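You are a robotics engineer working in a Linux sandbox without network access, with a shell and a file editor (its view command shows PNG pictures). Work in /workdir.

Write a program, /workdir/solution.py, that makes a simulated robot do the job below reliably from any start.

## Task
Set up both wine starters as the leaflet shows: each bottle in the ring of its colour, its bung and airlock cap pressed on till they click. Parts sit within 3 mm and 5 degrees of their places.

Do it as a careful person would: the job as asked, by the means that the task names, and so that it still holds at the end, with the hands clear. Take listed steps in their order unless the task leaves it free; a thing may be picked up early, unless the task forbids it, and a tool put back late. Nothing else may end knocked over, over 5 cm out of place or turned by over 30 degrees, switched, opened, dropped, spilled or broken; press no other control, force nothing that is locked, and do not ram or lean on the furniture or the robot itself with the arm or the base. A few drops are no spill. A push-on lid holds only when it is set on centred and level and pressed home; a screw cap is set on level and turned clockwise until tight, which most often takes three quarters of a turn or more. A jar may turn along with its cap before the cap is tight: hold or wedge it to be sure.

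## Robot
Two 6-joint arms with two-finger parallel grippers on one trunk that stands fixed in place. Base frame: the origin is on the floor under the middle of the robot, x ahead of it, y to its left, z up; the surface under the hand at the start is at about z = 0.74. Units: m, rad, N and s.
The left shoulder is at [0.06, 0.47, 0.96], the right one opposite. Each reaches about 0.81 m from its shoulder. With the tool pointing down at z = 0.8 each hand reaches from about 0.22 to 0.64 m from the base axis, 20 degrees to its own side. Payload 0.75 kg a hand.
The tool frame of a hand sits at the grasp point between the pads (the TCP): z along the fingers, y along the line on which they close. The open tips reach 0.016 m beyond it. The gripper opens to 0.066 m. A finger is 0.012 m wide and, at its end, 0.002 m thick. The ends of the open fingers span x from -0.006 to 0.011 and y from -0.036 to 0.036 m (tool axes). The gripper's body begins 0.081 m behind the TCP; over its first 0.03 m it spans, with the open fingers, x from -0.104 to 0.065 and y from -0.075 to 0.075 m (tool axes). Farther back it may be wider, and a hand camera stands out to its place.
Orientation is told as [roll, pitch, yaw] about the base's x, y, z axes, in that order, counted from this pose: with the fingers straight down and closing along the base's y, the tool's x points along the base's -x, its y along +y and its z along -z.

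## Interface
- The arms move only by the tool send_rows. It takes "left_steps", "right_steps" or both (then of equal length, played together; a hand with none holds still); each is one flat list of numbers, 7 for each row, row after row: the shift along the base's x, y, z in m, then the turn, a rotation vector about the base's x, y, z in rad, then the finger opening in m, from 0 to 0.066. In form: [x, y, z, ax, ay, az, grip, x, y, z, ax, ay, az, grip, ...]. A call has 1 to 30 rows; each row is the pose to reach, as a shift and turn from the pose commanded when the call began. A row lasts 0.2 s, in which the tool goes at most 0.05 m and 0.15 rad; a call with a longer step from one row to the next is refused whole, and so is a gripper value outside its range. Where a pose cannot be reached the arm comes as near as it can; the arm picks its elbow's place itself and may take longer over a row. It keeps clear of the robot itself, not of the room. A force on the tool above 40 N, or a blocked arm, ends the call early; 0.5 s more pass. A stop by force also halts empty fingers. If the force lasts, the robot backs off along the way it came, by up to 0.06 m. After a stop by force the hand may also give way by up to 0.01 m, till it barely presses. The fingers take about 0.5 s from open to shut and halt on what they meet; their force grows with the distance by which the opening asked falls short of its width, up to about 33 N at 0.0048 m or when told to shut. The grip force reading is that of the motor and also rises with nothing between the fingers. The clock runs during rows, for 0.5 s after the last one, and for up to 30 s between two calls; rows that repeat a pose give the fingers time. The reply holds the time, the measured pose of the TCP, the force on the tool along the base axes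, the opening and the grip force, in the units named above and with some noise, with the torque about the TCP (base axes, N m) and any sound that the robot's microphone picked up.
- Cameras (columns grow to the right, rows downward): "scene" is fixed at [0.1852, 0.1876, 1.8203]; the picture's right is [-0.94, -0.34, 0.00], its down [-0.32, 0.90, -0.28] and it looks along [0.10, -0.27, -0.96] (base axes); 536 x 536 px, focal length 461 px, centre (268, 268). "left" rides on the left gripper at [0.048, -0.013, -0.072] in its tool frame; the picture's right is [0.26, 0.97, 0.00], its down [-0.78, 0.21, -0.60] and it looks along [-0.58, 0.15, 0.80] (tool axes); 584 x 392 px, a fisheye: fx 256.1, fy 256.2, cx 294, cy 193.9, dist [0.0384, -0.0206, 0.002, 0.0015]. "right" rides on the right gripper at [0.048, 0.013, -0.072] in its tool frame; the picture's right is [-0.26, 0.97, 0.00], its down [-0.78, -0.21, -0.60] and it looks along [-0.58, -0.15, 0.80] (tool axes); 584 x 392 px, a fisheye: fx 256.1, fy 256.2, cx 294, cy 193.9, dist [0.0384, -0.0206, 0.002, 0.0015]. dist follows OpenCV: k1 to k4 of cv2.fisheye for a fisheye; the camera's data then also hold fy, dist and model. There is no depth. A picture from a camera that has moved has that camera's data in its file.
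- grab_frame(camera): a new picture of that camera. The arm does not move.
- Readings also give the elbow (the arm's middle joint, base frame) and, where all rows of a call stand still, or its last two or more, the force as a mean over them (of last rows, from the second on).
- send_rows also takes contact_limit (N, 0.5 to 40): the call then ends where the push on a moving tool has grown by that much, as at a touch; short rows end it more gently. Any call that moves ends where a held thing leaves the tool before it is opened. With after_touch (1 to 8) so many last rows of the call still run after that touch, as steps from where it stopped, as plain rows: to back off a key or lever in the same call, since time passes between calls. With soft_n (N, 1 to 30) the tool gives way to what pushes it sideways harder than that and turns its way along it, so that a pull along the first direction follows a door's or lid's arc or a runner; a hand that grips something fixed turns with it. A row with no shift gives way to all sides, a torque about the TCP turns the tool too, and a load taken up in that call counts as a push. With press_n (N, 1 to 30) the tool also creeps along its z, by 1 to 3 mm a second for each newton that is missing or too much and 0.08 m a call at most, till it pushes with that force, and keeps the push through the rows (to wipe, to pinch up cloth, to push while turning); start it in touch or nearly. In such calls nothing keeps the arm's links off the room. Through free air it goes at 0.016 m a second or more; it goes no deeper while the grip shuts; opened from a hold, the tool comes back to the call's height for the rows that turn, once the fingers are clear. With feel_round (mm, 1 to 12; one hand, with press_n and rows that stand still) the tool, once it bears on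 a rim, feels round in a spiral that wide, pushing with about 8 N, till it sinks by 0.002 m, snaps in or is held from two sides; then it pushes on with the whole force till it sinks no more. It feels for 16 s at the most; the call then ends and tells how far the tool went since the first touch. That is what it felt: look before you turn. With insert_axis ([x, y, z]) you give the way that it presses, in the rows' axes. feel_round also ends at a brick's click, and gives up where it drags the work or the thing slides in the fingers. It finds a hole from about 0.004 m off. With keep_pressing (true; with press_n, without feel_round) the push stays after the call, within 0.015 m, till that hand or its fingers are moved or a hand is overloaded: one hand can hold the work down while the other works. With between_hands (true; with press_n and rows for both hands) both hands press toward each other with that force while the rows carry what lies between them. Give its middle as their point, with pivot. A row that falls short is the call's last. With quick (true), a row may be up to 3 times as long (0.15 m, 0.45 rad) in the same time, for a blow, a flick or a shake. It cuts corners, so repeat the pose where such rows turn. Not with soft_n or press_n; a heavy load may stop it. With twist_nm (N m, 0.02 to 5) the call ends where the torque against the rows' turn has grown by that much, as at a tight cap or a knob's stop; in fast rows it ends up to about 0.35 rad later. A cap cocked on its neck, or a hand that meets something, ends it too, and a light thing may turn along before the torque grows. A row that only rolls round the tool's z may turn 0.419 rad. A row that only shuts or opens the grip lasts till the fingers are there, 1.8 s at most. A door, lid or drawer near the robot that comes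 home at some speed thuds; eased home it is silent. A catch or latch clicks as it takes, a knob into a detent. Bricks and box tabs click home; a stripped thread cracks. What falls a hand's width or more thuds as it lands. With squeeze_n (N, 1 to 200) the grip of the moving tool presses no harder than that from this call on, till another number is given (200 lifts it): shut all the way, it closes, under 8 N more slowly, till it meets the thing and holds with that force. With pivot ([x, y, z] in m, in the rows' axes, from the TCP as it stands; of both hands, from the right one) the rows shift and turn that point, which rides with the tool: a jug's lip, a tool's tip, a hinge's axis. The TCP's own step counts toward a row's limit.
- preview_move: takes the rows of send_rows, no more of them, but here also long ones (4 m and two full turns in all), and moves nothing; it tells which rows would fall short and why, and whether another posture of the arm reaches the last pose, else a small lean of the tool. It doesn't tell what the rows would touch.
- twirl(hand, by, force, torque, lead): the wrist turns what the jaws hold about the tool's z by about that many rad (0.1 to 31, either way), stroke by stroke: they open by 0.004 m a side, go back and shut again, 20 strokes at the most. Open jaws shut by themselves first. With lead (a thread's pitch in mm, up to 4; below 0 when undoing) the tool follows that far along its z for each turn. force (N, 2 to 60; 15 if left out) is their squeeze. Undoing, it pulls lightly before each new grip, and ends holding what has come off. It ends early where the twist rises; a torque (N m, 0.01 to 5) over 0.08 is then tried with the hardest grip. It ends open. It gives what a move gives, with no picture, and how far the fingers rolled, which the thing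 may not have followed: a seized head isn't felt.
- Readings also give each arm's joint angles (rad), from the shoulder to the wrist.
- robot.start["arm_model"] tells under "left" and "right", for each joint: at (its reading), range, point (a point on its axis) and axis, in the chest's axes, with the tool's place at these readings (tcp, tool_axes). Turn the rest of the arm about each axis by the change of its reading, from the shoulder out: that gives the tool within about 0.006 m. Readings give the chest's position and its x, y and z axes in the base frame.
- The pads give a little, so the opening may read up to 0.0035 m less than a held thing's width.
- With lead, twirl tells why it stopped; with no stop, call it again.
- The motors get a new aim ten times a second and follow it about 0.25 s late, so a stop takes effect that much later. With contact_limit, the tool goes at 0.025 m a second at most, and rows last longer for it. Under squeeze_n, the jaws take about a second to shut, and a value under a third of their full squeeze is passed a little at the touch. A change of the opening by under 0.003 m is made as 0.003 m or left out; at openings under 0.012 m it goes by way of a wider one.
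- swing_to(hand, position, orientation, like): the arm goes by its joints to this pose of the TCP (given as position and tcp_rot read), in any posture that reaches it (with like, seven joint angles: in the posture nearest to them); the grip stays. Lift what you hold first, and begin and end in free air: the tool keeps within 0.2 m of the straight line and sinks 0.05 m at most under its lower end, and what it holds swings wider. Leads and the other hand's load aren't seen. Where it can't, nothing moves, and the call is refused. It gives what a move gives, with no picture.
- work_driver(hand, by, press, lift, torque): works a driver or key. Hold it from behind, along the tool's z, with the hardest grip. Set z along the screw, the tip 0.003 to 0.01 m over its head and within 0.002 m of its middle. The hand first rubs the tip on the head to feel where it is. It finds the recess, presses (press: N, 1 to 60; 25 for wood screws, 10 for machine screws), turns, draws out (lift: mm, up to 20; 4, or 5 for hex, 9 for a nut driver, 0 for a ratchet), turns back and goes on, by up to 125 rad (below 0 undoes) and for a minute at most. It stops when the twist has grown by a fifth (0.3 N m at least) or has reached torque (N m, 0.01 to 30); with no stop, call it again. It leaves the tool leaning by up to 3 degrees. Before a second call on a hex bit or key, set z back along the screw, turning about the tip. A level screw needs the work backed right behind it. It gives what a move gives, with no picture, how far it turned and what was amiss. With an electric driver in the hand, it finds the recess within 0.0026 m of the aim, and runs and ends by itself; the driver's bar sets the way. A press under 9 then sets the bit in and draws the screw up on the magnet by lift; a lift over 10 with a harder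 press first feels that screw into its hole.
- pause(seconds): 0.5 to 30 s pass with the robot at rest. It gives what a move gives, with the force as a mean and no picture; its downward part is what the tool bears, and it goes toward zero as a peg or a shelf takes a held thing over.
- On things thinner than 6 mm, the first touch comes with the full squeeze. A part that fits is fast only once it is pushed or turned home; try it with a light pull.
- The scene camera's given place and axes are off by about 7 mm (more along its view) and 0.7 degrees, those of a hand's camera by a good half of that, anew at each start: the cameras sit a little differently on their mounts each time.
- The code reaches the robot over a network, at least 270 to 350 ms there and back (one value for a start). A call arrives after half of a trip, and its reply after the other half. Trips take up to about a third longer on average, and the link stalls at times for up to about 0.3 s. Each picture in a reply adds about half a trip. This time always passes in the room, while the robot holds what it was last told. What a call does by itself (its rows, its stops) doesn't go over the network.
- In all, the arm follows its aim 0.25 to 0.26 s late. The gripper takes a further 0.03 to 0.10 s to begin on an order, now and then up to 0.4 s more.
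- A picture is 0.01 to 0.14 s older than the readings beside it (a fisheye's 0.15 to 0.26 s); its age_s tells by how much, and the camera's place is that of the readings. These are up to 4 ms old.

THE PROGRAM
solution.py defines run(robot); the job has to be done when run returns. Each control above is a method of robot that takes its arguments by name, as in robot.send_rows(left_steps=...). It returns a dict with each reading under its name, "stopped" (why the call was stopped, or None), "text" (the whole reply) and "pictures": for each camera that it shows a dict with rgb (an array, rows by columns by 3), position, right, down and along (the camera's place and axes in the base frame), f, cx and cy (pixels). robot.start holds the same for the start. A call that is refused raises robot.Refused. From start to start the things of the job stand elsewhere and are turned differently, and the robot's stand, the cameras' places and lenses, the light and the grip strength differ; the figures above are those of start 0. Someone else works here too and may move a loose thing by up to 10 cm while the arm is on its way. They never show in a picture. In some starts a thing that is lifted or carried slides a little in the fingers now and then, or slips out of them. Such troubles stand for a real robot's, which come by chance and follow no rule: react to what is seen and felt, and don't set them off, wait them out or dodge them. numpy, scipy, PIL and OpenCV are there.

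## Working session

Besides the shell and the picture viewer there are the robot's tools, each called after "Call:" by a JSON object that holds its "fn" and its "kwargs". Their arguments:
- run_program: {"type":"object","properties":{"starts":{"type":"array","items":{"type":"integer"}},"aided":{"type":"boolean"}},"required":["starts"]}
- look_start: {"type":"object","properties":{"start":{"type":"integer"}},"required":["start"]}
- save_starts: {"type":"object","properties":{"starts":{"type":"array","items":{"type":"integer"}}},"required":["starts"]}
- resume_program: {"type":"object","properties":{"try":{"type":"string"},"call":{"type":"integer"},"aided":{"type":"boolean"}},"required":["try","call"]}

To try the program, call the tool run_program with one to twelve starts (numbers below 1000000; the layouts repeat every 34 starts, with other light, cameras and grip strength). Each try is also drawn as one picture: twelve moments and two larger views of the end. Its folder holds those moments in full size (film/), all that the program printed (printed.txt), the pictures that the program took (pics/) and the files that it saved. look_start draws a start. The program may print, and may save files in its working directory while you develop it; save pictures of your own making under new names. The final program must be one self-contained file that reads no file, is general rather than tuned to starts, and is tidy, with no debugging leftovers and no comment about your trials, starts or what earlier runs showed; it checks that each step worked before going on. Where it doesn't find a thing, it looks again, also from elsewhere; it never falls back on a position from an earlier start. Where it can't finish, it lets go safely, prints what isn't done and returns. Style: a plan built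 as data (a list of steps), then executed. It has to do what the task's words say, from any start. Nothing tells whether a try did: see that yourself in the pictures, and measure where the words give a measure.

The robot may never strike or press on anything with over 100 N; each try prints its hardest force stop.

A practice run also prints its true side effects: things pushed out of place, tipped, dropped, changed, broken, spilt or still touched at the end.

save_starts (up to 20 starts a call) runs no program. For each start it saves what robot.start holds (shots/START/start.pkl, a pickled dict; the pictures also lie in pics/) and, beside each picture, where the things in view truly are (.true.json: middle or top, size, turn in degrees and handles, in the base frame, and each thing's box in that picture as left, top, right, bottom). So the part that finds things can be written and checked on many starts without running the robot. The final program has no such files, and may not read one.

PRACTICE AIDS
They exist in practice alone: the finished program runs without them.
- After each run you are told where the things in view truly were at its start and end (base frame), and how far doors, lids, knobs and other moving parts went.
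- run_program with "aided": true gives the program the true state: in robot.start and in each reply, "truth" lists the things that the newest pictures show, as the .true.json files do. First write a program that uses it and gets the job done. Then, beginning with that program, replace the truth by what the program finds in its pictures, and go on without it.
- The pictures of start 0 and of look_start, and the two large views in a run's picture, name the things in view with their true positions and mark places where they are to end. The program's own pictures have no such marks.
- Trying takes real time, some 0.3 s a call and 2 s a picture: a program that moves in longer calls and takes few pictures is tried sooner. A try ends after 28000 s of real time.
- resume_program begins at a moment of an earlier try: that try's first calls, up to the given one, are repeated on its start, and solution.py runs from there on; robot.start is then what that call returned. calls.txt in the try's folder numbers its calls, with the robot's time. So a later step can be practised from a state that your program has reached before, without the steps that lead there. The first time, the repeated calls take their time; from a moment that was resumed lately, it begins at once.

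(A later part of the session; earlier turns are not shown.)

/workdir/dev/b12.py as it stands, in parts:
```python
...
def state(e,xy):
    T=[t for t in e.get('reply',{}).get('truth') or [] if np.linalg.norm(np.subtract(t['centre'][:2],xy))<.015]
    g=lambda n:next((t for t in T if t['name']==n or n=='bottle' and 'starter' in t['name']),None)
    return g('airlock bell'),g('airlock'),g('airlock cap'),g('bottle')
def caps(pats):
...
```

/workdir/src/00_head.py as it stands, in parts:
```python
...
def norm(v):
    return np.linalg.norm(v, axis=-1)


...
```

Call:
{"fn": "run_program", "kwargs": {"starts": [136,137,138,139,140,141,142,143,144,145,146,147]}}

```text
start 136: the program ran to its end; ended at 1422 s after 783 calls; force stops 0; side effects: none; picture: runs/049_start136/film.png
truly, at the start (base frame, m): bottle board middle [0.399, -0.058, 0.756], turned 28.0 degrees; plum starter bottle middle [0.449, 0.349, 0.819], turned 39.0 degrees; airlock middle [0.286, -0.234, 0.779], turned -111.0 degrees; airlock bell middle [0.464, 0.117, 0.755], turned 177.0 degrees; apple starter bottle middle [0.409, 0.231, 0.819], turned -175.0 degrees; airlock middle [0.464, -0.456, 0.758], turned 16.0 degrees; airlock bell middle [0.345, -0.317, 0.755], turned -178.0 degrees; bored bung middle [0.233, 0.11, 0.754], turned 120.0 degrees; airlock cap middle [0.269, -0.4, 0.746], turned -110.0 degrees; bored bung middle [0.606, 0.184, 0.754], turned 100.0 degrees; airlock cap middle [0.625, -0.126, 0.746], turned 101.0 degrees; drilled block middle [0.45, -0.309, 0.754], turned -76.0 degrees
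truly, at the end (base frame, m): bottle board middle [0.4, -0.058, 0.756], turned 28.0 degrees; plum starter bottle middle [0.336, -0.089, 0.833], turned -84.0 degrees; airlock middle [0.459, -0.022, 0.94], turned 147.0 degrees; airlock bell middle [0.46, -0.022, 0.951], turned -125.0 degrees; apple starter bottle middle [0.458, -0.021, 0.833], turned 175.0 degrees; airlock middle [0.336, -0.089, 0.94], turned 106.0 degrees; airlock bell middle [0.336, -0.089, 0.951], turned -54.0 degrees; bored bung middle [0.336, -0.089, 0.911], turned -131.0 degrees; airlock cap middle [0.336, -0.089, 0.976], turned 35.0 degrees; bored bung middle [0.458, -0.022, 0.911], turned 98.0 degrees; airlock cap middle [0.459, -0.023, 0.976], turned 130.0 degrees; drilled block middle [0.45, -0.309, 0.754], turned -76.0 degrees
Trouble with the plum bottle at the purple ring: the left arm was stopped in row 9 (left hand): the held thing left the tool; the commanded pose is now the measured one
Trouble with the plum bottle at the purple ring: the left arm was stopped in row 9 (left hand): the held thing left the tool; the commanded pose is now the measured one
Both wine starters are set up.

start 137: the program ran to its end; ended at 1207 s after 661 calls; force stops 0; side effects: none; picture: runs/049_start137/film.png
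truly, at the start (base frame, m): bottle board middle [0.515, -0.031, 0.756], turned -110.0 degrees; plum starter bottle middle [0.42, 0.267, 0.819], turned -11.0 degrees; airlock middle [0.402, -0.28, 0.779], turned 32.0 degrees; airlock bell middle [0.286, -0.017, 0.755], turned 49.0 degrees; apple starter bottle middle [0.498, 0.403, 0.819], turned 25.0 degrees; airlock middle [0.238, -0.406, 0.779], turned 42.0 degrees; airlock bell middle [0.267, -0.077, 0.755], turned 79.0 degrees; bored bung middle [0.435, 0.169, 0.754], turned -88.0 degrees; airlock cap middle [0.253, -0.144, 0.746], turned 91.0 degrees; bored bung middle [0.328, 0.206, 0.754], turned 88.0 degrees; airlock cap middle [0.633, -0.305, 0.746], turned 149.0 degrees; drilled block middle [0.485, -0.275, 0.754], turned -90.0 degrees
truly, at the end (base frame, m): bottle board middle [0.516, -0.031, 0.756], turned -110.0 degrees; plum starter bottle middle [0.545, 0.032, 0.833], turned 8.0 degrees; airlock middle [0.545, 0.032, 0.94], turned 122.0 degrees; airlock bell middle [0.546, 0.031, 0.951], turned 149.0 degrees; apple starter bottle middle [0.496, -0.099, 0.833], turned 103.0 degrees; airlock middle [0.497, -0.099, 0.94], turned -61.0 degrees; airlock bell middle [0.496, -0.099, 0.951], turned -1.0 degrees; bored bung middle [0.496, -0.099, 0.911], turned -17.0 degrees; airlock cap middle [0.545, 0.031, 0.976], turned 151.0 degrees; bored bung middle [0.545, 0.032, 0.911], turned -145.0 degrees; airlock cap middle [0.497, -0.099, 0.976], turned -151.0 degrees
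Both wine starters are set up.

start 138: the program ran to its end; ended at 1209 s after 642 calls; force stops 0; side effects: none; picture: runs/049_start138/film.png
truly, at the start (base frame, m): bottle board middle [0.45, -0.039, 0.756], turned -90.0 degrees; plum starter bottle middle [0.576, -0.048, 0.819], turned -46.0 degrees; airlock middle [0.384, -0.244, 0.779], turned -25.0 degrees; airlock bell middle [0.295, -0.277, 0.755], turned -5.0 degrees; apple starter bottle middle [0.414, 0.367, 0.819], turned -13.0 degrees; airlock middle [0.236, -0.252, 0.779], turned 113.0 degrees; airlock bell middle [0.277, -0.144, 0.755], turned 39.0 degrees; bored bung middle [0.603, 0.137, 0.754], turned -8.0 degrees; airlock cap middle [0.396, -0.359, 0.746], turned 20.0 degrees; bored bung middle [0.29, 0.129, 0.754], turned 67.0 degrees; airlock cap middle [0.41, -0.446, 0.746], turned 136.0 degrees; drilled block middle [0.485, -0.325, 0.754], turned -90.0 degrees; starters leaflet middle [0.784, -0.105, 0.873], turned -90.0 degrees
truly, at the end (base frame, m): bottle board middle [0.451, -0.039, 0.756], turned -90.0 degrees; plum starter bottle middle [0.456, 0.031, 0.833], turned -36.0 degrees; airlock middle [0.456, 0.032, 0.94], turned -106.0 degrees; airlock bell middle [0.454, -0.109, 0.951], turned -106.0 degrees; apple starter bottle middle [0.454, -0.109, 0.833], turned 47.0 degrees; airlock middle [0.454, -0.109, 0.94], turned -4.0 degrees; airlock bell middle [0.456, 0.033, 0.951], turned 79.0 degrees; bored bung middle [0.456, 0.031, 0.91], turned -1.0 degrees; airlock cap middle [0.456, 0.032, 0.976], turned 139.0 degrees; bored bung middle [0.454, -0.109, 0.91], turned 7.0 degrees; airlock cap middle [0.454, -0.109, 0.976], turned 56.0 degrees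; drilled block middle [0.485, -0.325, 0.754], turned -90.0 degrees
Both wine starters are set up.

start 139: the program ran to its end; ended at 1263 s after 682 calls; force stops 0; side effects: none; picture: runs/049_start139/film.png
truly, at the start (base frame, m): bottle board middle [0.566, -0.005, 0.756], turned 88.0 degrees; plum starter bottle middle [0.696, 0.212, 0.819], turned 163.0 degrees; airlock middle [0.343, -0.149, 0.779], turned -41.0 degrees; airlock bell middle [0.663, -0.309, 0.755], turned 75.0 degrees; apple starter bottle middle [0.561, 0.22, 0.819], turned 157.0 degrees; airlock middle [0.362, -0.38, 0.779], turned 124.0 degrees; airlock bell middle [0.459, -0.313, 0.755], turned -145.0 degrees; bored bung middle [0.441, 0.269, 0.754], turned -127.0 degrees; airlock cap middle [0.458, -0.38, 0.746], turned -146.0 degrees; bored bung middle [0.368, 0.081, 0.754], turned 21.0 degrees; airlock cap middle [0.355, -0.027, 0.746], turned -166.0 degrees; drilled block middle [0.585, -0.275, 0.754], turned -90.0 degrees
truly, at the end (base frame, m): bottle board middle [0.566, -0.005, 0.756], turned 88.0 degrees; plum starter bottle middle [0.56, -0.075, 0.833], turned 155.0 degrees; airlock middle [0.566, 0.064, 0.94], turned -10.0 degrees; airlock bell middle [0.567, 0.065, 0.951], turned -73.0 degrees; apple starter bottle middle [0.565, 0.064, 0.833], turned 148.0 degrees; airlock middle [0.56, -0.075, 0.94], turned 31.0 degrees; airlock bell middle [0.558, -0.076, 0.951], turned -6.0 degrees; bored bung middle [0.565, 0.064, 0.911], turned -6.0 degrees; airlock cap middle [0.56, -0.074, 0.976], turned 4.0 degrees; bored bung middle [0.56, -0.075, 0.911], turned 32.0 degrees; airlock cap middle [0.566, 0.064, 0.976], turned -96.0 degrees
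Both wine starters are set up.

start 140: the program ran to its end; ended at 1124 s after 609 calls; force stops 0; side effects: none; picture: runs/049_start140/film.png
truly, at the start (base frame, m): bottle board middle [0.485, 0.014, 0.756], turned -88.0 degrees; plum starter bottle middle [0.495, 0.411, 0.819], turned -136.0 degrees; airlock middle [0.466, -0.269, 0.779], turned -82.0 degrees; airlock bell middle [0.567, -0.172, 0.755], turned 48.0 degrees; apple starter bottle middle [0.468, 0.255, 0.819], turned 155.0 degrees; airlock middle [0.451, -0.199, 0.779], turned 4.0 degrees; airlock bell middle [0.329, -0.089, 0.755], turned 82.0 degrees; bored bung middle [0.355, 0.168, 0.754], turned 50.0 degrees; airlock cap middle [0.641, -0.13, 0.746], turned -105.0 degrees; bored bung middle [0.34, 0.003, 0.754], turned 128.0 degrees; airlock cap middle [0.378, -0.254, 0.746], turned -130.0 degrees; drilled block middle [0.535, -0.275, 0.754], turned -90.0 degrees
truly, at the end (base frame, m): bottle board middle [0.485, 0.014, 0.756], turned -88.0 degrees; plum starter bottle middle [0.487, 0.085, 0.833], turned -165.0 degrees; airlock middle [0.493, -0.056, 0.941], turned -33.0 degrees; airlock bell middle [0.492, -0.055, 0.952], turned 20.0 degrees; apple starter bottle middle [0.492, -0.057, 0.833], turned -124.0 degrees; airlock middle [0.487, 0.085, 0.94], turned 105.0 degrees; airlock bell middle [0.487, 0.085, 0.951], turned 131.0 degrees; bored bung middle [0.487, 0.085, 0.911], turned -73.0 degrees; airlock cap middle [0.493, -0.054, 0.977], turned -85.0 degrees; bored bung middle [0.492, -0.057, 0.911], turned 69.0 degrees; airlock cap middle [0.487, 0.085, 0.976], turned -20.0 degrees
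Both wine starters are set up.

start 141: the program ran to its end; ended at 1228 s after 697 calls; force stops 0; side effects: none; picture: runs/049_start141/film.png
truly, at the start (base frame, m): bottle board middle [0.453, 0.029, 0.756], turned -89.0 degrees; plum starter bottle middle [0.368, 0.302, 0.819], turned 18.0 degrees; airlock middle [0.558, -0.121, 0.779], turned -160.0 degrees; airlock bell middle [0.302, -0.339, 0.755], turned -165.0 degrees; apple starter bottle middle [0.6, 0.017, 0.819], turned -158.0 degrees; airlock middle [0.428, -0.156, 0.779], turned 133.0 degrees; airlock bell middle [0.397, -0.316, 0.755], turned -112.0 degrees; bored bung middle [0.546, 0.264, 0.754], turned -89.0 degrees; airlock cap middle [0.318, -0.04, 0.746], turned 15.0 degrees; bored bung middle [0.29, 0.045, 0.754], turned 57.0 degrees; airlock cap middle [0.62, -0.193, 0.746], turned 48.0 degrees; drilled block middle [0.535, -0.275, 0.754], turned -90.0 degrees
truly, at the end (base frame, m): bottle board middle [0.454, 0.029, 0.756], turned -89.0 degrees; plum starter bottle middle [0.456, 0.099, 0.833], turned 34.0 degrees; airlock middle [0.456, 0.098, 0.941], turned 167.0 degrees; airlock bell middle [0.46, -0.044, 0.952], turned 116.0 degrees; apple starter bottle middle [0.46, -0.041, 0.833], turned -137.0 degrees; airlock middle [0.461, -0.042, 0.941], turned 53.0 degrees; airlock bell middle [0.455, 0.098, 0.952], turned 7.0 degrees; bored bung middle [0.456, 0.098, 0.911], turned -46.0 degrees; airlock cap middle [0.456, 0.097, 0.977], turned 64.0 degrees; bored bung middle [0.46, -0.041, 0.911], turned 118.0 degrees; airlock cap middle [0.462, -0.043, 0.977], turned 99.0 degrees
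Trouble with the plum bottle at the purple ring: the left arm was stopped in row 10 (left hand): the held thing left the tool; the commanded pose is now the measured one
Both wine starters are set up.

start 142: the program ran to its end; ended at 1352 s after 722 calls; force stops 0; side effects: none; picture: runs/049_start142/film.png
truly, at the start (base frame, m): bottle board middle [0.521, -0.04, 0.756], turned 156.0 degrees; plum starter bottle middle [0.621, 0.196, 0.819], turned 126.0 degrees; airlock middle [0.609, -0.42, 0.783], turned -19.0 degrees; airlock bell middle [0.392, -0.197, 0.755], turned -63.0 degrees; apple starter bottle middle [0.387, 0.395, 0.819], turned -42.0 degrees; airlock middle [0.53, -0.216, 0.779], turned 142.0 degrees; airlock bell middle [0.317, -0.152, 0.755], turned -141.0 degrees; bored bung middle [0.426, 0.196, 0.754], turned -32.0 degrees; airlock cap middle [0.322, -0.066, 0.746], turned 16.0 degrees; bored bung middle [0.461, 0.132, 0.754], turned -5.0 degrees; airlock cap middle [0.469, -0.339, 0.746], turned 126.0 degrees; drilled block middle [0.576, -0.364, 0.754], turned -91.0 degrees
truly, at the end (base frame, m): bottle board middle [0.521, -0.04, 0.756], turned 156.0 degrees; plum starter bottle middle [0.585, -0.072, 0.833], turned 36.0 degrees; airlock middle [0.585, -0.072, 0.94], turned 36.0 degrees; airlock bell middle [0.585, -0.072, 0.951], turned -154.0 degrees; apple starter bottle middle [0.455, -0.016, 0.833], turned -52.0 degrees; airlock middle [0.456, -0.016, 0.94], turned -153.0 degrees; airlock bell middle [0.455, -0.016, 0.951], turned -20.0 degrees; bored bung middle [0.455, -0.016, 0.911], turned -153.0 degrees; airlock cap middle [0.455, -0.016, 0.976], turned 106.0 degrees; bored bung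 middle [0.585, -0.072, 0.91], turned 123.0 degrees; airlock cap middle [0.585, -0.072, 0.976], turned -103.0 degrees
Trouble with the bell at the purple ring: the bell is not where it was
Both wine starters are set up.

start 143: the program ran to its end; ended at 1156 s after 636 calls; force stops 0; side effects: none; picture: runs/049_start143/film.png
truly, at the start (base frame, m): bottle board middle [0.531, -0.026, 0.756], turned -112.0 degrees; plum starter bottle middle [0.335, 0.342, 0.819], turned -111.0 degrees; airlock middle [0.369, -0.014, 0.779], turned -31.0 degrees; airlock bell middle [0.403, -0.445, 0.755], turned -172.0 degrees; apple starter bottle middle [0.302, 0.066, 0.819], turned -174.0 degrees; airlock middle [0.58, -0.243, 0.779], turned -25.0 degrees; airlock bell middle [0.403, -0.232, 0.755], turned -180.0 degrees; bored bung middle [0.42, 0.196, 0.754], turned -94.0 degrees; airlock cap middle [0.352, -0.094, 0.746], turned -119.0 degrees; bored bung middle [0.632, 0.278, 0.754], turned -134.0 degrees; airlock cap middle [0.226, -0.119, 0.746], turned -163.0 degrees; drilled block middle [0.485, -0.275, 0.754], turned -90.0 degrees; starters leaflet middle [0.753, -0.045, 0.873], turned -88.0 degrees
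truly, at the end (base frame, m): bottle board middle [0.531, -0.027, 0.756], turned -112.0 degrees; plum starter bottle middle [0.559, 0.036, 0.833], turned 170.0 degrees; airlock middle [0.56, 0.036, 0.941], turned -51.0 degrees; airlock bell middle [0.509, -0.093, 0.951], turned -22.0 degrees; apple starter bottle middle [0.509, -0.093, 0.833], turned 156.0 degrees; airlock middle [0.509, -0.093, 0.94], turned -26.0 degrees; airlock bell middle [0.56, 0.036, 0.952], turned -100.0 degrees; bored bung middle [0.509, -0.093, 0.91], turned 146.0 degrees; airlock cap middle [0.561, 0.035, 0.977], turned -59.0 degrees; bored bung middle [0.559, 0.036, 0.911], turned -123.0 degrees; airlock cap middle [0.509, -0.093, 0.976], turned 48.0 degrees
Both wine starters are set up.

start 144: the program ran to its end; ended at 1383 s after 740 calls; force stops 0; side effects: none; picture: runs/049_start144/film.png
truly, at the start (base frame, m): bottle board middle [0.34, 0.018, 0.756], turned -94.0 degrees; plum starter bottle middle [0.531, 0.388, 0.819], turned -28.0 degrees; airlock middle [0.473, -0.145, 0.779], turned 73.0 degrees; airlock bell middle [0.264, -0.41, 0.755], turned 57.0 degrees; apple starter bottle middle [0.491, 0.212, 0.819], turned 163.0 degrees; airlock middle [0.485, 0.069, 0.779], turned -74.0 degrees; airlock bell middle [0.546, -0.426, 0.755], turned -66.0 degrees; bored bung middle [0.341, 0.264, 0.754], turned -4.0 degrees; airlock cap middle [0.263, -0.333, 0.746], turned 172.0 degrees; bored bung middle [0.214, 0.003, 0.754], turned -95.0 degrees; airlock cap middle [0.525, -0.262, 0.746], turned 149.0 degrees; drilled block middle [0.435, -0.275, 0.754], turned -90.0 degrees; starters leaflet middle [0.708, 0.068, 0.873], turned -97.0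 degrees
truly, at the end (base frame, m): bottle board middle [0.341, 0.018, 0.756], turned -94.0 degrees; plum starter bottle middle [0.349, 0.087, 0.833], turned -66.0 degrees; airlock middle [0.349, 0.087, 0.94], turned 42.0 degrees; airlock bell middle [0.347, 0.086, 0.951], turned -2.0 degrees; apple starter bottle middle [0.341, -0.051, 0.833], turned 133.0 degrees; airlock middle [0.341, -0.051, 0.94], turned 66.0 degrees; airlock bell middle [0.342, -0.051, 0.951], turned 83.0 degrees; bored bung middle [0.349, 0.087, 0.91], turned 76.0 degrees; airlock cap middle [0.341, -0.051, 0.976], turned 102.0 degrees; bored bung middle [0.341, -0.051, 0.91], turned 133.0 degrees; airlock cap middle [0.349, 0.087, 0.976], turned 99.0 degrees; drilled block middle [0.435, -0.275, 0.754], turned -90.0 degrees
Trouble with the airlock at the purple ring: the airlock is not in the hand as it should be
Both wine starters are set up.

start 145: the program ran to its end; ended at 1754 s after 919 calls; force stops 0; side effects: none; picture: runs/049_start145/film.png
truly, at the start (base frame, m): bottle board middle [0.494, -0.023, 0.756], turned -177.0 degrees; plum starter bottle middle [0.415, 0.187, 0.819], turned -122.0 degrees; airlock middle [0.271, -0.055, 0.779], turned 158.0 degrees; airlock bell middle [0.443, -0.386, 0.755], turned 53.0 degrees; apple starter bottle middle [0.348, 0.31, 0.819], turned 149.0 degrees; airlock middle [0.347, -0.309, 0.779], turned 75.0 degrees; airlock bell middle [0.493, -0.153, 0.755], turned -21.0 degrees; bored bung middle [0.281, 0.029, 0.754], turned 86.0 degrees; airlock cap middle [0.312, -0.411, 0.746], turned 88.0 degrees; bored bung middle [0.55, 0.101, 0.754], turned 38.0 degrees; airlock cap middle [0.338,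 -0.172, 0.746], turned -72.0 degrees; drilled block middle [0.485, -0.275, 0.754], turned -90.0 degrees
truly, at the end (base frame, m): bottle board middle [0.495, -0.023, 0.756], turned -177.0 degrees; plum starter bottle middle [0.565, -0.025, 0.833], turned 136.0 degrees; airlock middle [0.565, -0.025, 0.94], turned 79.0 degrees; airlock bell middle [0.425, -0.032, 0.951], turned -7.0 degrees; apple starter bottle middle [0.426, -0.031, 0.833], turned 158.0 degrees; airlock middle [0.426, -0.032, 0.94], turned 4.0 degrees; airlock bell middle [0.565, -0.025, 0.951], turned -152.0 degrees; bored bung middle [0.426, -0.031, 0.911], turned 175.0 degrees; airlock cap middle [0.426, -0.032, 0.976], turned -142.0 degrees; bored bung middle [0.565, -0.025, 0.91], turned 56.0 degrees; airlock cap middle [0.565, -0.025, 0.976], turned 38.0 degrees
Trouble with the bell at the purple ring: the bell cannot be seated as it is held
Trouble with the bell at the purple ring: the bell is not in the hand as it should be
Trouble with the bell at the yellow ring: the bell is not in the hand as it should be
Trouble with the bell at the yellow ring: the bell is not where it was
Both wine starters are set up.

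start 146: the program ran to its end; ended at 1178 s after 626 calls; force stops 0; side effects: none; picture: runs/049_start146/film.png
truly, at the start (base frame, m): bottle board middle [0.393, 0.014, 0.756], turned -82.0 degrees; plum starter bottle middle [0.534, 0.185, 0.819], turned 15.0 degrees; airlock middle [0.482, -0.169, 0.779], turned 176.0 degrees; airlock bell middle [0.267, -0.155, 0.755], turned 45.0 degrees; apple starter bottle middle [0.408, 0.32, 0.819], turned 12.0 degrees; airlock middle [0.307, -0.34, 0.779], turned 67.0 degrees; airlock bell middle [0.535, -0.091, 0.755], turned -53.0 degrees; bored bung middle [0.237, 0.29, 0.754], turned 102.0 degrees; airlock cap middle [0.219, 0.034, 0.746], turned 138.0 degrees; bored bung middle [0.245, 0.103, 0.754], turned -178.0 degrees; airlock cap middle [0.533, -0.325, 0.746], turned 47.0 degrees; drilled block middle [0.435, -0.275, 0.754], turned -90.0 degrees; starters leaflet middle [0.71, -0.103, 0.873], turned -91.0 degrees
truly, at the end (base frame, m): bottle board middle [0.394, 0.013, 0.756], turned -82.0 degrees; plum starter bottle middle [0.388, 0.082, 0.833], turned -4.0 degrees; airlock middle [0.388, 0.083, 0.94], turned 131.0 degrees; airlock bell middle [0.408, -0.055, 0.951], turned -65.0 degrees; apple starter bottle middle [0.408, -0.055, 0.833], turned 0.0 degrees; airlock middle [0.408, -0.056, 0.94], turned -174.0 degrees; airlock bell middle [0.387, 0.084, 0.951], turned -83.0 degrees; bored bung middle [0.388, 0.082, 0.91], turned 173.0 degrees; airlock cap middle [0.388, 0.083, 0.976], turned -83.0 degrees; bored bung middle [0.408, -0.055, 0.91], turned -110.0 degrees; airlock cap middle [0.408, -0.056, 0.976], turned -13.0 degrees; drilled block middle [0.435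, -0.275, 0.754], turned -90.0 degrees
Both wine starters are set up.

start 147: the program ran to its end; ended at 1155 s after 635 calls; force stops 0; side effects: none; picture: runs/049_start147/film.png
truly, at the start (base frame, m): bottle board middle [0.446, -0.056, 0.756], turned -178.0 degrees; plum starter bottle middle [0.574, 0.321, 0.819], turned -97.0 degrees; airlock middle [0.552, -0.173, 0.779], turned 125.0 degrees; airlock bell middle [0.271, -0.04, 0.755], turned -27.0 degrees; apple starter bottle middle [0.528, 0.214, 0.819], turned 11.0 degrees; airlock middle [0.506, -0.414, 0.779], turned -128.0 degrees; airlock bell middle [0.305, -0.162, 0.755], turned -145.0 degrees; bored bung middle [0.359, 0.201, 0.754], turned 11.0 degrees; airlock cap middle [0.367, -0.364, 0.746], turned -148.0 degrees; bored bung middle [0.337, 0.078, 0.754], turned -44.0 degrees; airlock cap middle [0.298, -0.447, 0.746], turned 42.0 degrees; drilled block middle [0.485, -0.275, 0.754], turned -90.0 degrees; starters leaflet middle [0.73, -0.029, 0.873], turned -88.0 degrees
truly, at the end (base frame, m): bottle board middle [0.446, -0.056, 0.756], turned -178.0 degrees; plum starter bottle middle [0.517, -0.059, 0.833], turned -58.0 degrees; airlock middle [0.518, -0.058, 0.94], turned 114.0 degrees; airlock bell middle [0.376, -0.063, 0.951], turned 14.0 degrees; apple starter bottle middle [0.376, -0.062, 0.833], turned -18.0 degrees; airlock middle [0.376, -0.061, 0.94], turned -35.0 degrees; airlock bell middle [0.519, -0.059, 0.951], turned 144.0 degrees; bored bung middle [0.517, -0.059, 0.911], turned 130.0 degrees; airlock cap middle [0.518, -0.058, 0.976], turned 121.0 degrees; bored bung middle [0.376, -0.062, 0.91], turned 36.0 degrees; airlock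 cap middle [0.376, -0.061, 0.976], turned -18.0 degrees
Both wine starters are set up.
```

```bash
cd /workdir/dev && cat > t1.py <<'E'
import pickle,glob,sys,numpy as np
np.set_printoptions(precision=1,suppress=True,linewidth=200)
from b12 import caps,state
rows=[]
for run,side,pitch,L,ce,c1,xy,note in caps(sys.argv[1:]):
    seq=[(c,*state(L[c],xy)) for c in range(ce,min(c1+12,len(L))) if 'reply' in L[c]]; seq=[s for s in seq if s[2] and s[3] and s[4]]
    if not seq: continue
    at=[s for s in seq if s[0]<=c1][-1]; f,l=seq[0],seq[-1]
    d=lambda s,i:(np.subtract(s[i]['centre'],s[4]['centre'])*1e3)
    rows.append((np.linalg.norm(d(l,3)[:2]),run,side,pitch,'tilt first/at/last',f[2]['tilt'],at[2]['tilt'],l[2]['tilt'],'cap at',d(at,3),'last',d(l,3),'air first',d(f,2),'last',d(l,2),note.get(c1,'')[:75]))
rows.sort(key=lambda r:-r[0])
for r in rows[:14]: print('%.1f'%r[0],*r[1:])
print(len(rows),np.percentile([r[0] for r in rows],[50,75,90,95]),'tilts first',np.bincount([r[5] for r in rows]),'at',np.bincount([r[6] for r in rows]),'last',np.bincount([r[7] for r in rows]))
E
python3 t1.py 034 035 036 043 048
```

```text
2.8 034_start40 right 44 tilt first/at/last 1 1 1 cap at [  2.   2. 144.] last [  2.   2. 144.] air first [  1.   1. 108.] last [  1.   1. 107.]  !! {'heard': 'snap'} step [ 0.1 -0.2 69.7] ang0.8 load -12 fz 13 gap 41.6 
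2.2 034_start35 right 35 tilt first/at/last 1 1 1 cap at [  1.  -2. 143.] last [  1.  -2. 144.] air first [  1.  -1. 107.] last [  0.  -1. 107.]  !! {'heard': 'snap'} step [-0.1 -0.1 69.9] ang0.8 load -12 fz 16 gap 41.3 
2.2 034_start46 left 55 tilt first/at/last 2 2 1 cap at [  3.  -1. 144.] last [  2.  -1. 144.] air first [  1.  -1. 108.] last [  2.  -1. 107.]  !! {'heard': 'snap'} step [ 1. -0.1 69.6] ang0.9 load -12 fz 17 gap 41.4 l
2.2 036_start66 right 27 tilt first/at/last 2 1 1 cap at [  1.  -2. 143.] last [  1.  -2. 144.] air first [  1.   0. 108.] last [  1.  -1. 107.]  !! {'heard': 'snap'} step [-0.2 0.2 69.1] ang0.5 load -15 fz 22 gap 41.8 l
2.2 034_start48 right 35 tilt first/at/last 2 1 1 cap at [  0.  -2. 143.] last [ -1.  -2. 143.] air first [  0.  -2. 108.] last [ -1.  -1. 107.]  !! {'heard': 'snap'} step [-0.3 0.7 68.8] ang0.8 load -15 fz 21 gap 41.8 l
2.2 036_start68 right 35 tilt first/at/last 1 1 1 cap at [  1.  -2. 143.] last [  1.  -2. 144.] air first [  1.   0. 108.] last [  1.  -1. 107.]  !! {'heard': 'snap'} step [-0.5 -0.2 69.4] ang0.9 load -12 fz 12 gap 41.5 
2.2 035_start58 right 35 tilt first/at/last 1 2 1 cap at [  1.   2. 144.] last [  1.   2. 144.] air first [  1.   1. 108.] last [  1.   1. 107.]  !! {'heard': 'snap'} step [ 0.4 0.4 70.2] ang0.6 load -9 fz 16 gap 41.4 le
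2.0 036_start72 right 35 tilt first/at/last 2 2 2 cap at [  1.   3. 144.] last [  0.   2. 144.] air first [  0.   1. 108.] last [  0.   1. 108.]  !! {'heard': 'snap'} step [-0.4 0.4 69.9] ang0.9 load -6 fz 7 gap 41.6 let
2.0 043_start52 right 18 tilt first/at/last 2 1 1 cap at [ -1.  -2. 144.] last [  0.  -2. 144.] air first [  1.  -1. 108.] last [  0.  -1. 107.]  !! {'heard': 'snap'} step [-1.6 0.4 69.3] ang0.7 load -9 fz 9 gap 41.9 let
2.0 043_start68 right 35 tilt first/at/last 1 1 1 cap at [  1.  -2. 144.] last [  0.  -2. 144.] air first [  0.  -1. 108.] last [  0.  -1. 107.]  !! {'heard': 'snap'} step [ 0.1 0.2 69.3] ang0.5 load -9 fz 15 gap 41.5 le
2.0 036_start65 right 35 tilt first/at/last 1 1 1 cap at [  0.  -2. 143.] last [  0.  -2. 143.] air first [  0.  -1. 107.] last [  0.  -1. 107.]  !! {'heard': 'snap'} step [-0.5 0.4 69.3] ang0.7 load -12 fz 15 gap 41.5 l
2.0 048_start134 right 27 tilt first/at/last 2 2 2 cap at [  0.  -3. 144.] last [  0.  -2. 144.] air first [  1.  -1. 108.] last [  0.  -1. 107.]  !! {'heard': 'snap'} step [-0.5 -0.5 69.6] ang0.9 load -12 fz 12 gap 41.3 
2.0 034_start46 right 35 tilt first/at/last 2 1 1 cap at [  2.   0. 144.] last [  2.   0. 144.] air first [  1.   0. 108.] last [  1.   0. 108.]  !! {'heard': 'snap'} step [ 0.1 0.4 69.8] ang1.0 load -9 fz 10 gap 41.4 le
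1.4 035_start53 right 35 tilt first/at/last 1 1 1 cap at [  1.   1. 143.] last [  1.   1. 143.] air first [  1.   1. 107.] last [  1.   0. 107.]  !! {'heard': 'snap'} step [ 0.3 0.1 69.8] ang0.6 load -9 fz 12 gap 41.8 le
98 [1. 1. 2. 2.] tilts first [24 57 17] at [48 45  5] last [55 41  2]
```

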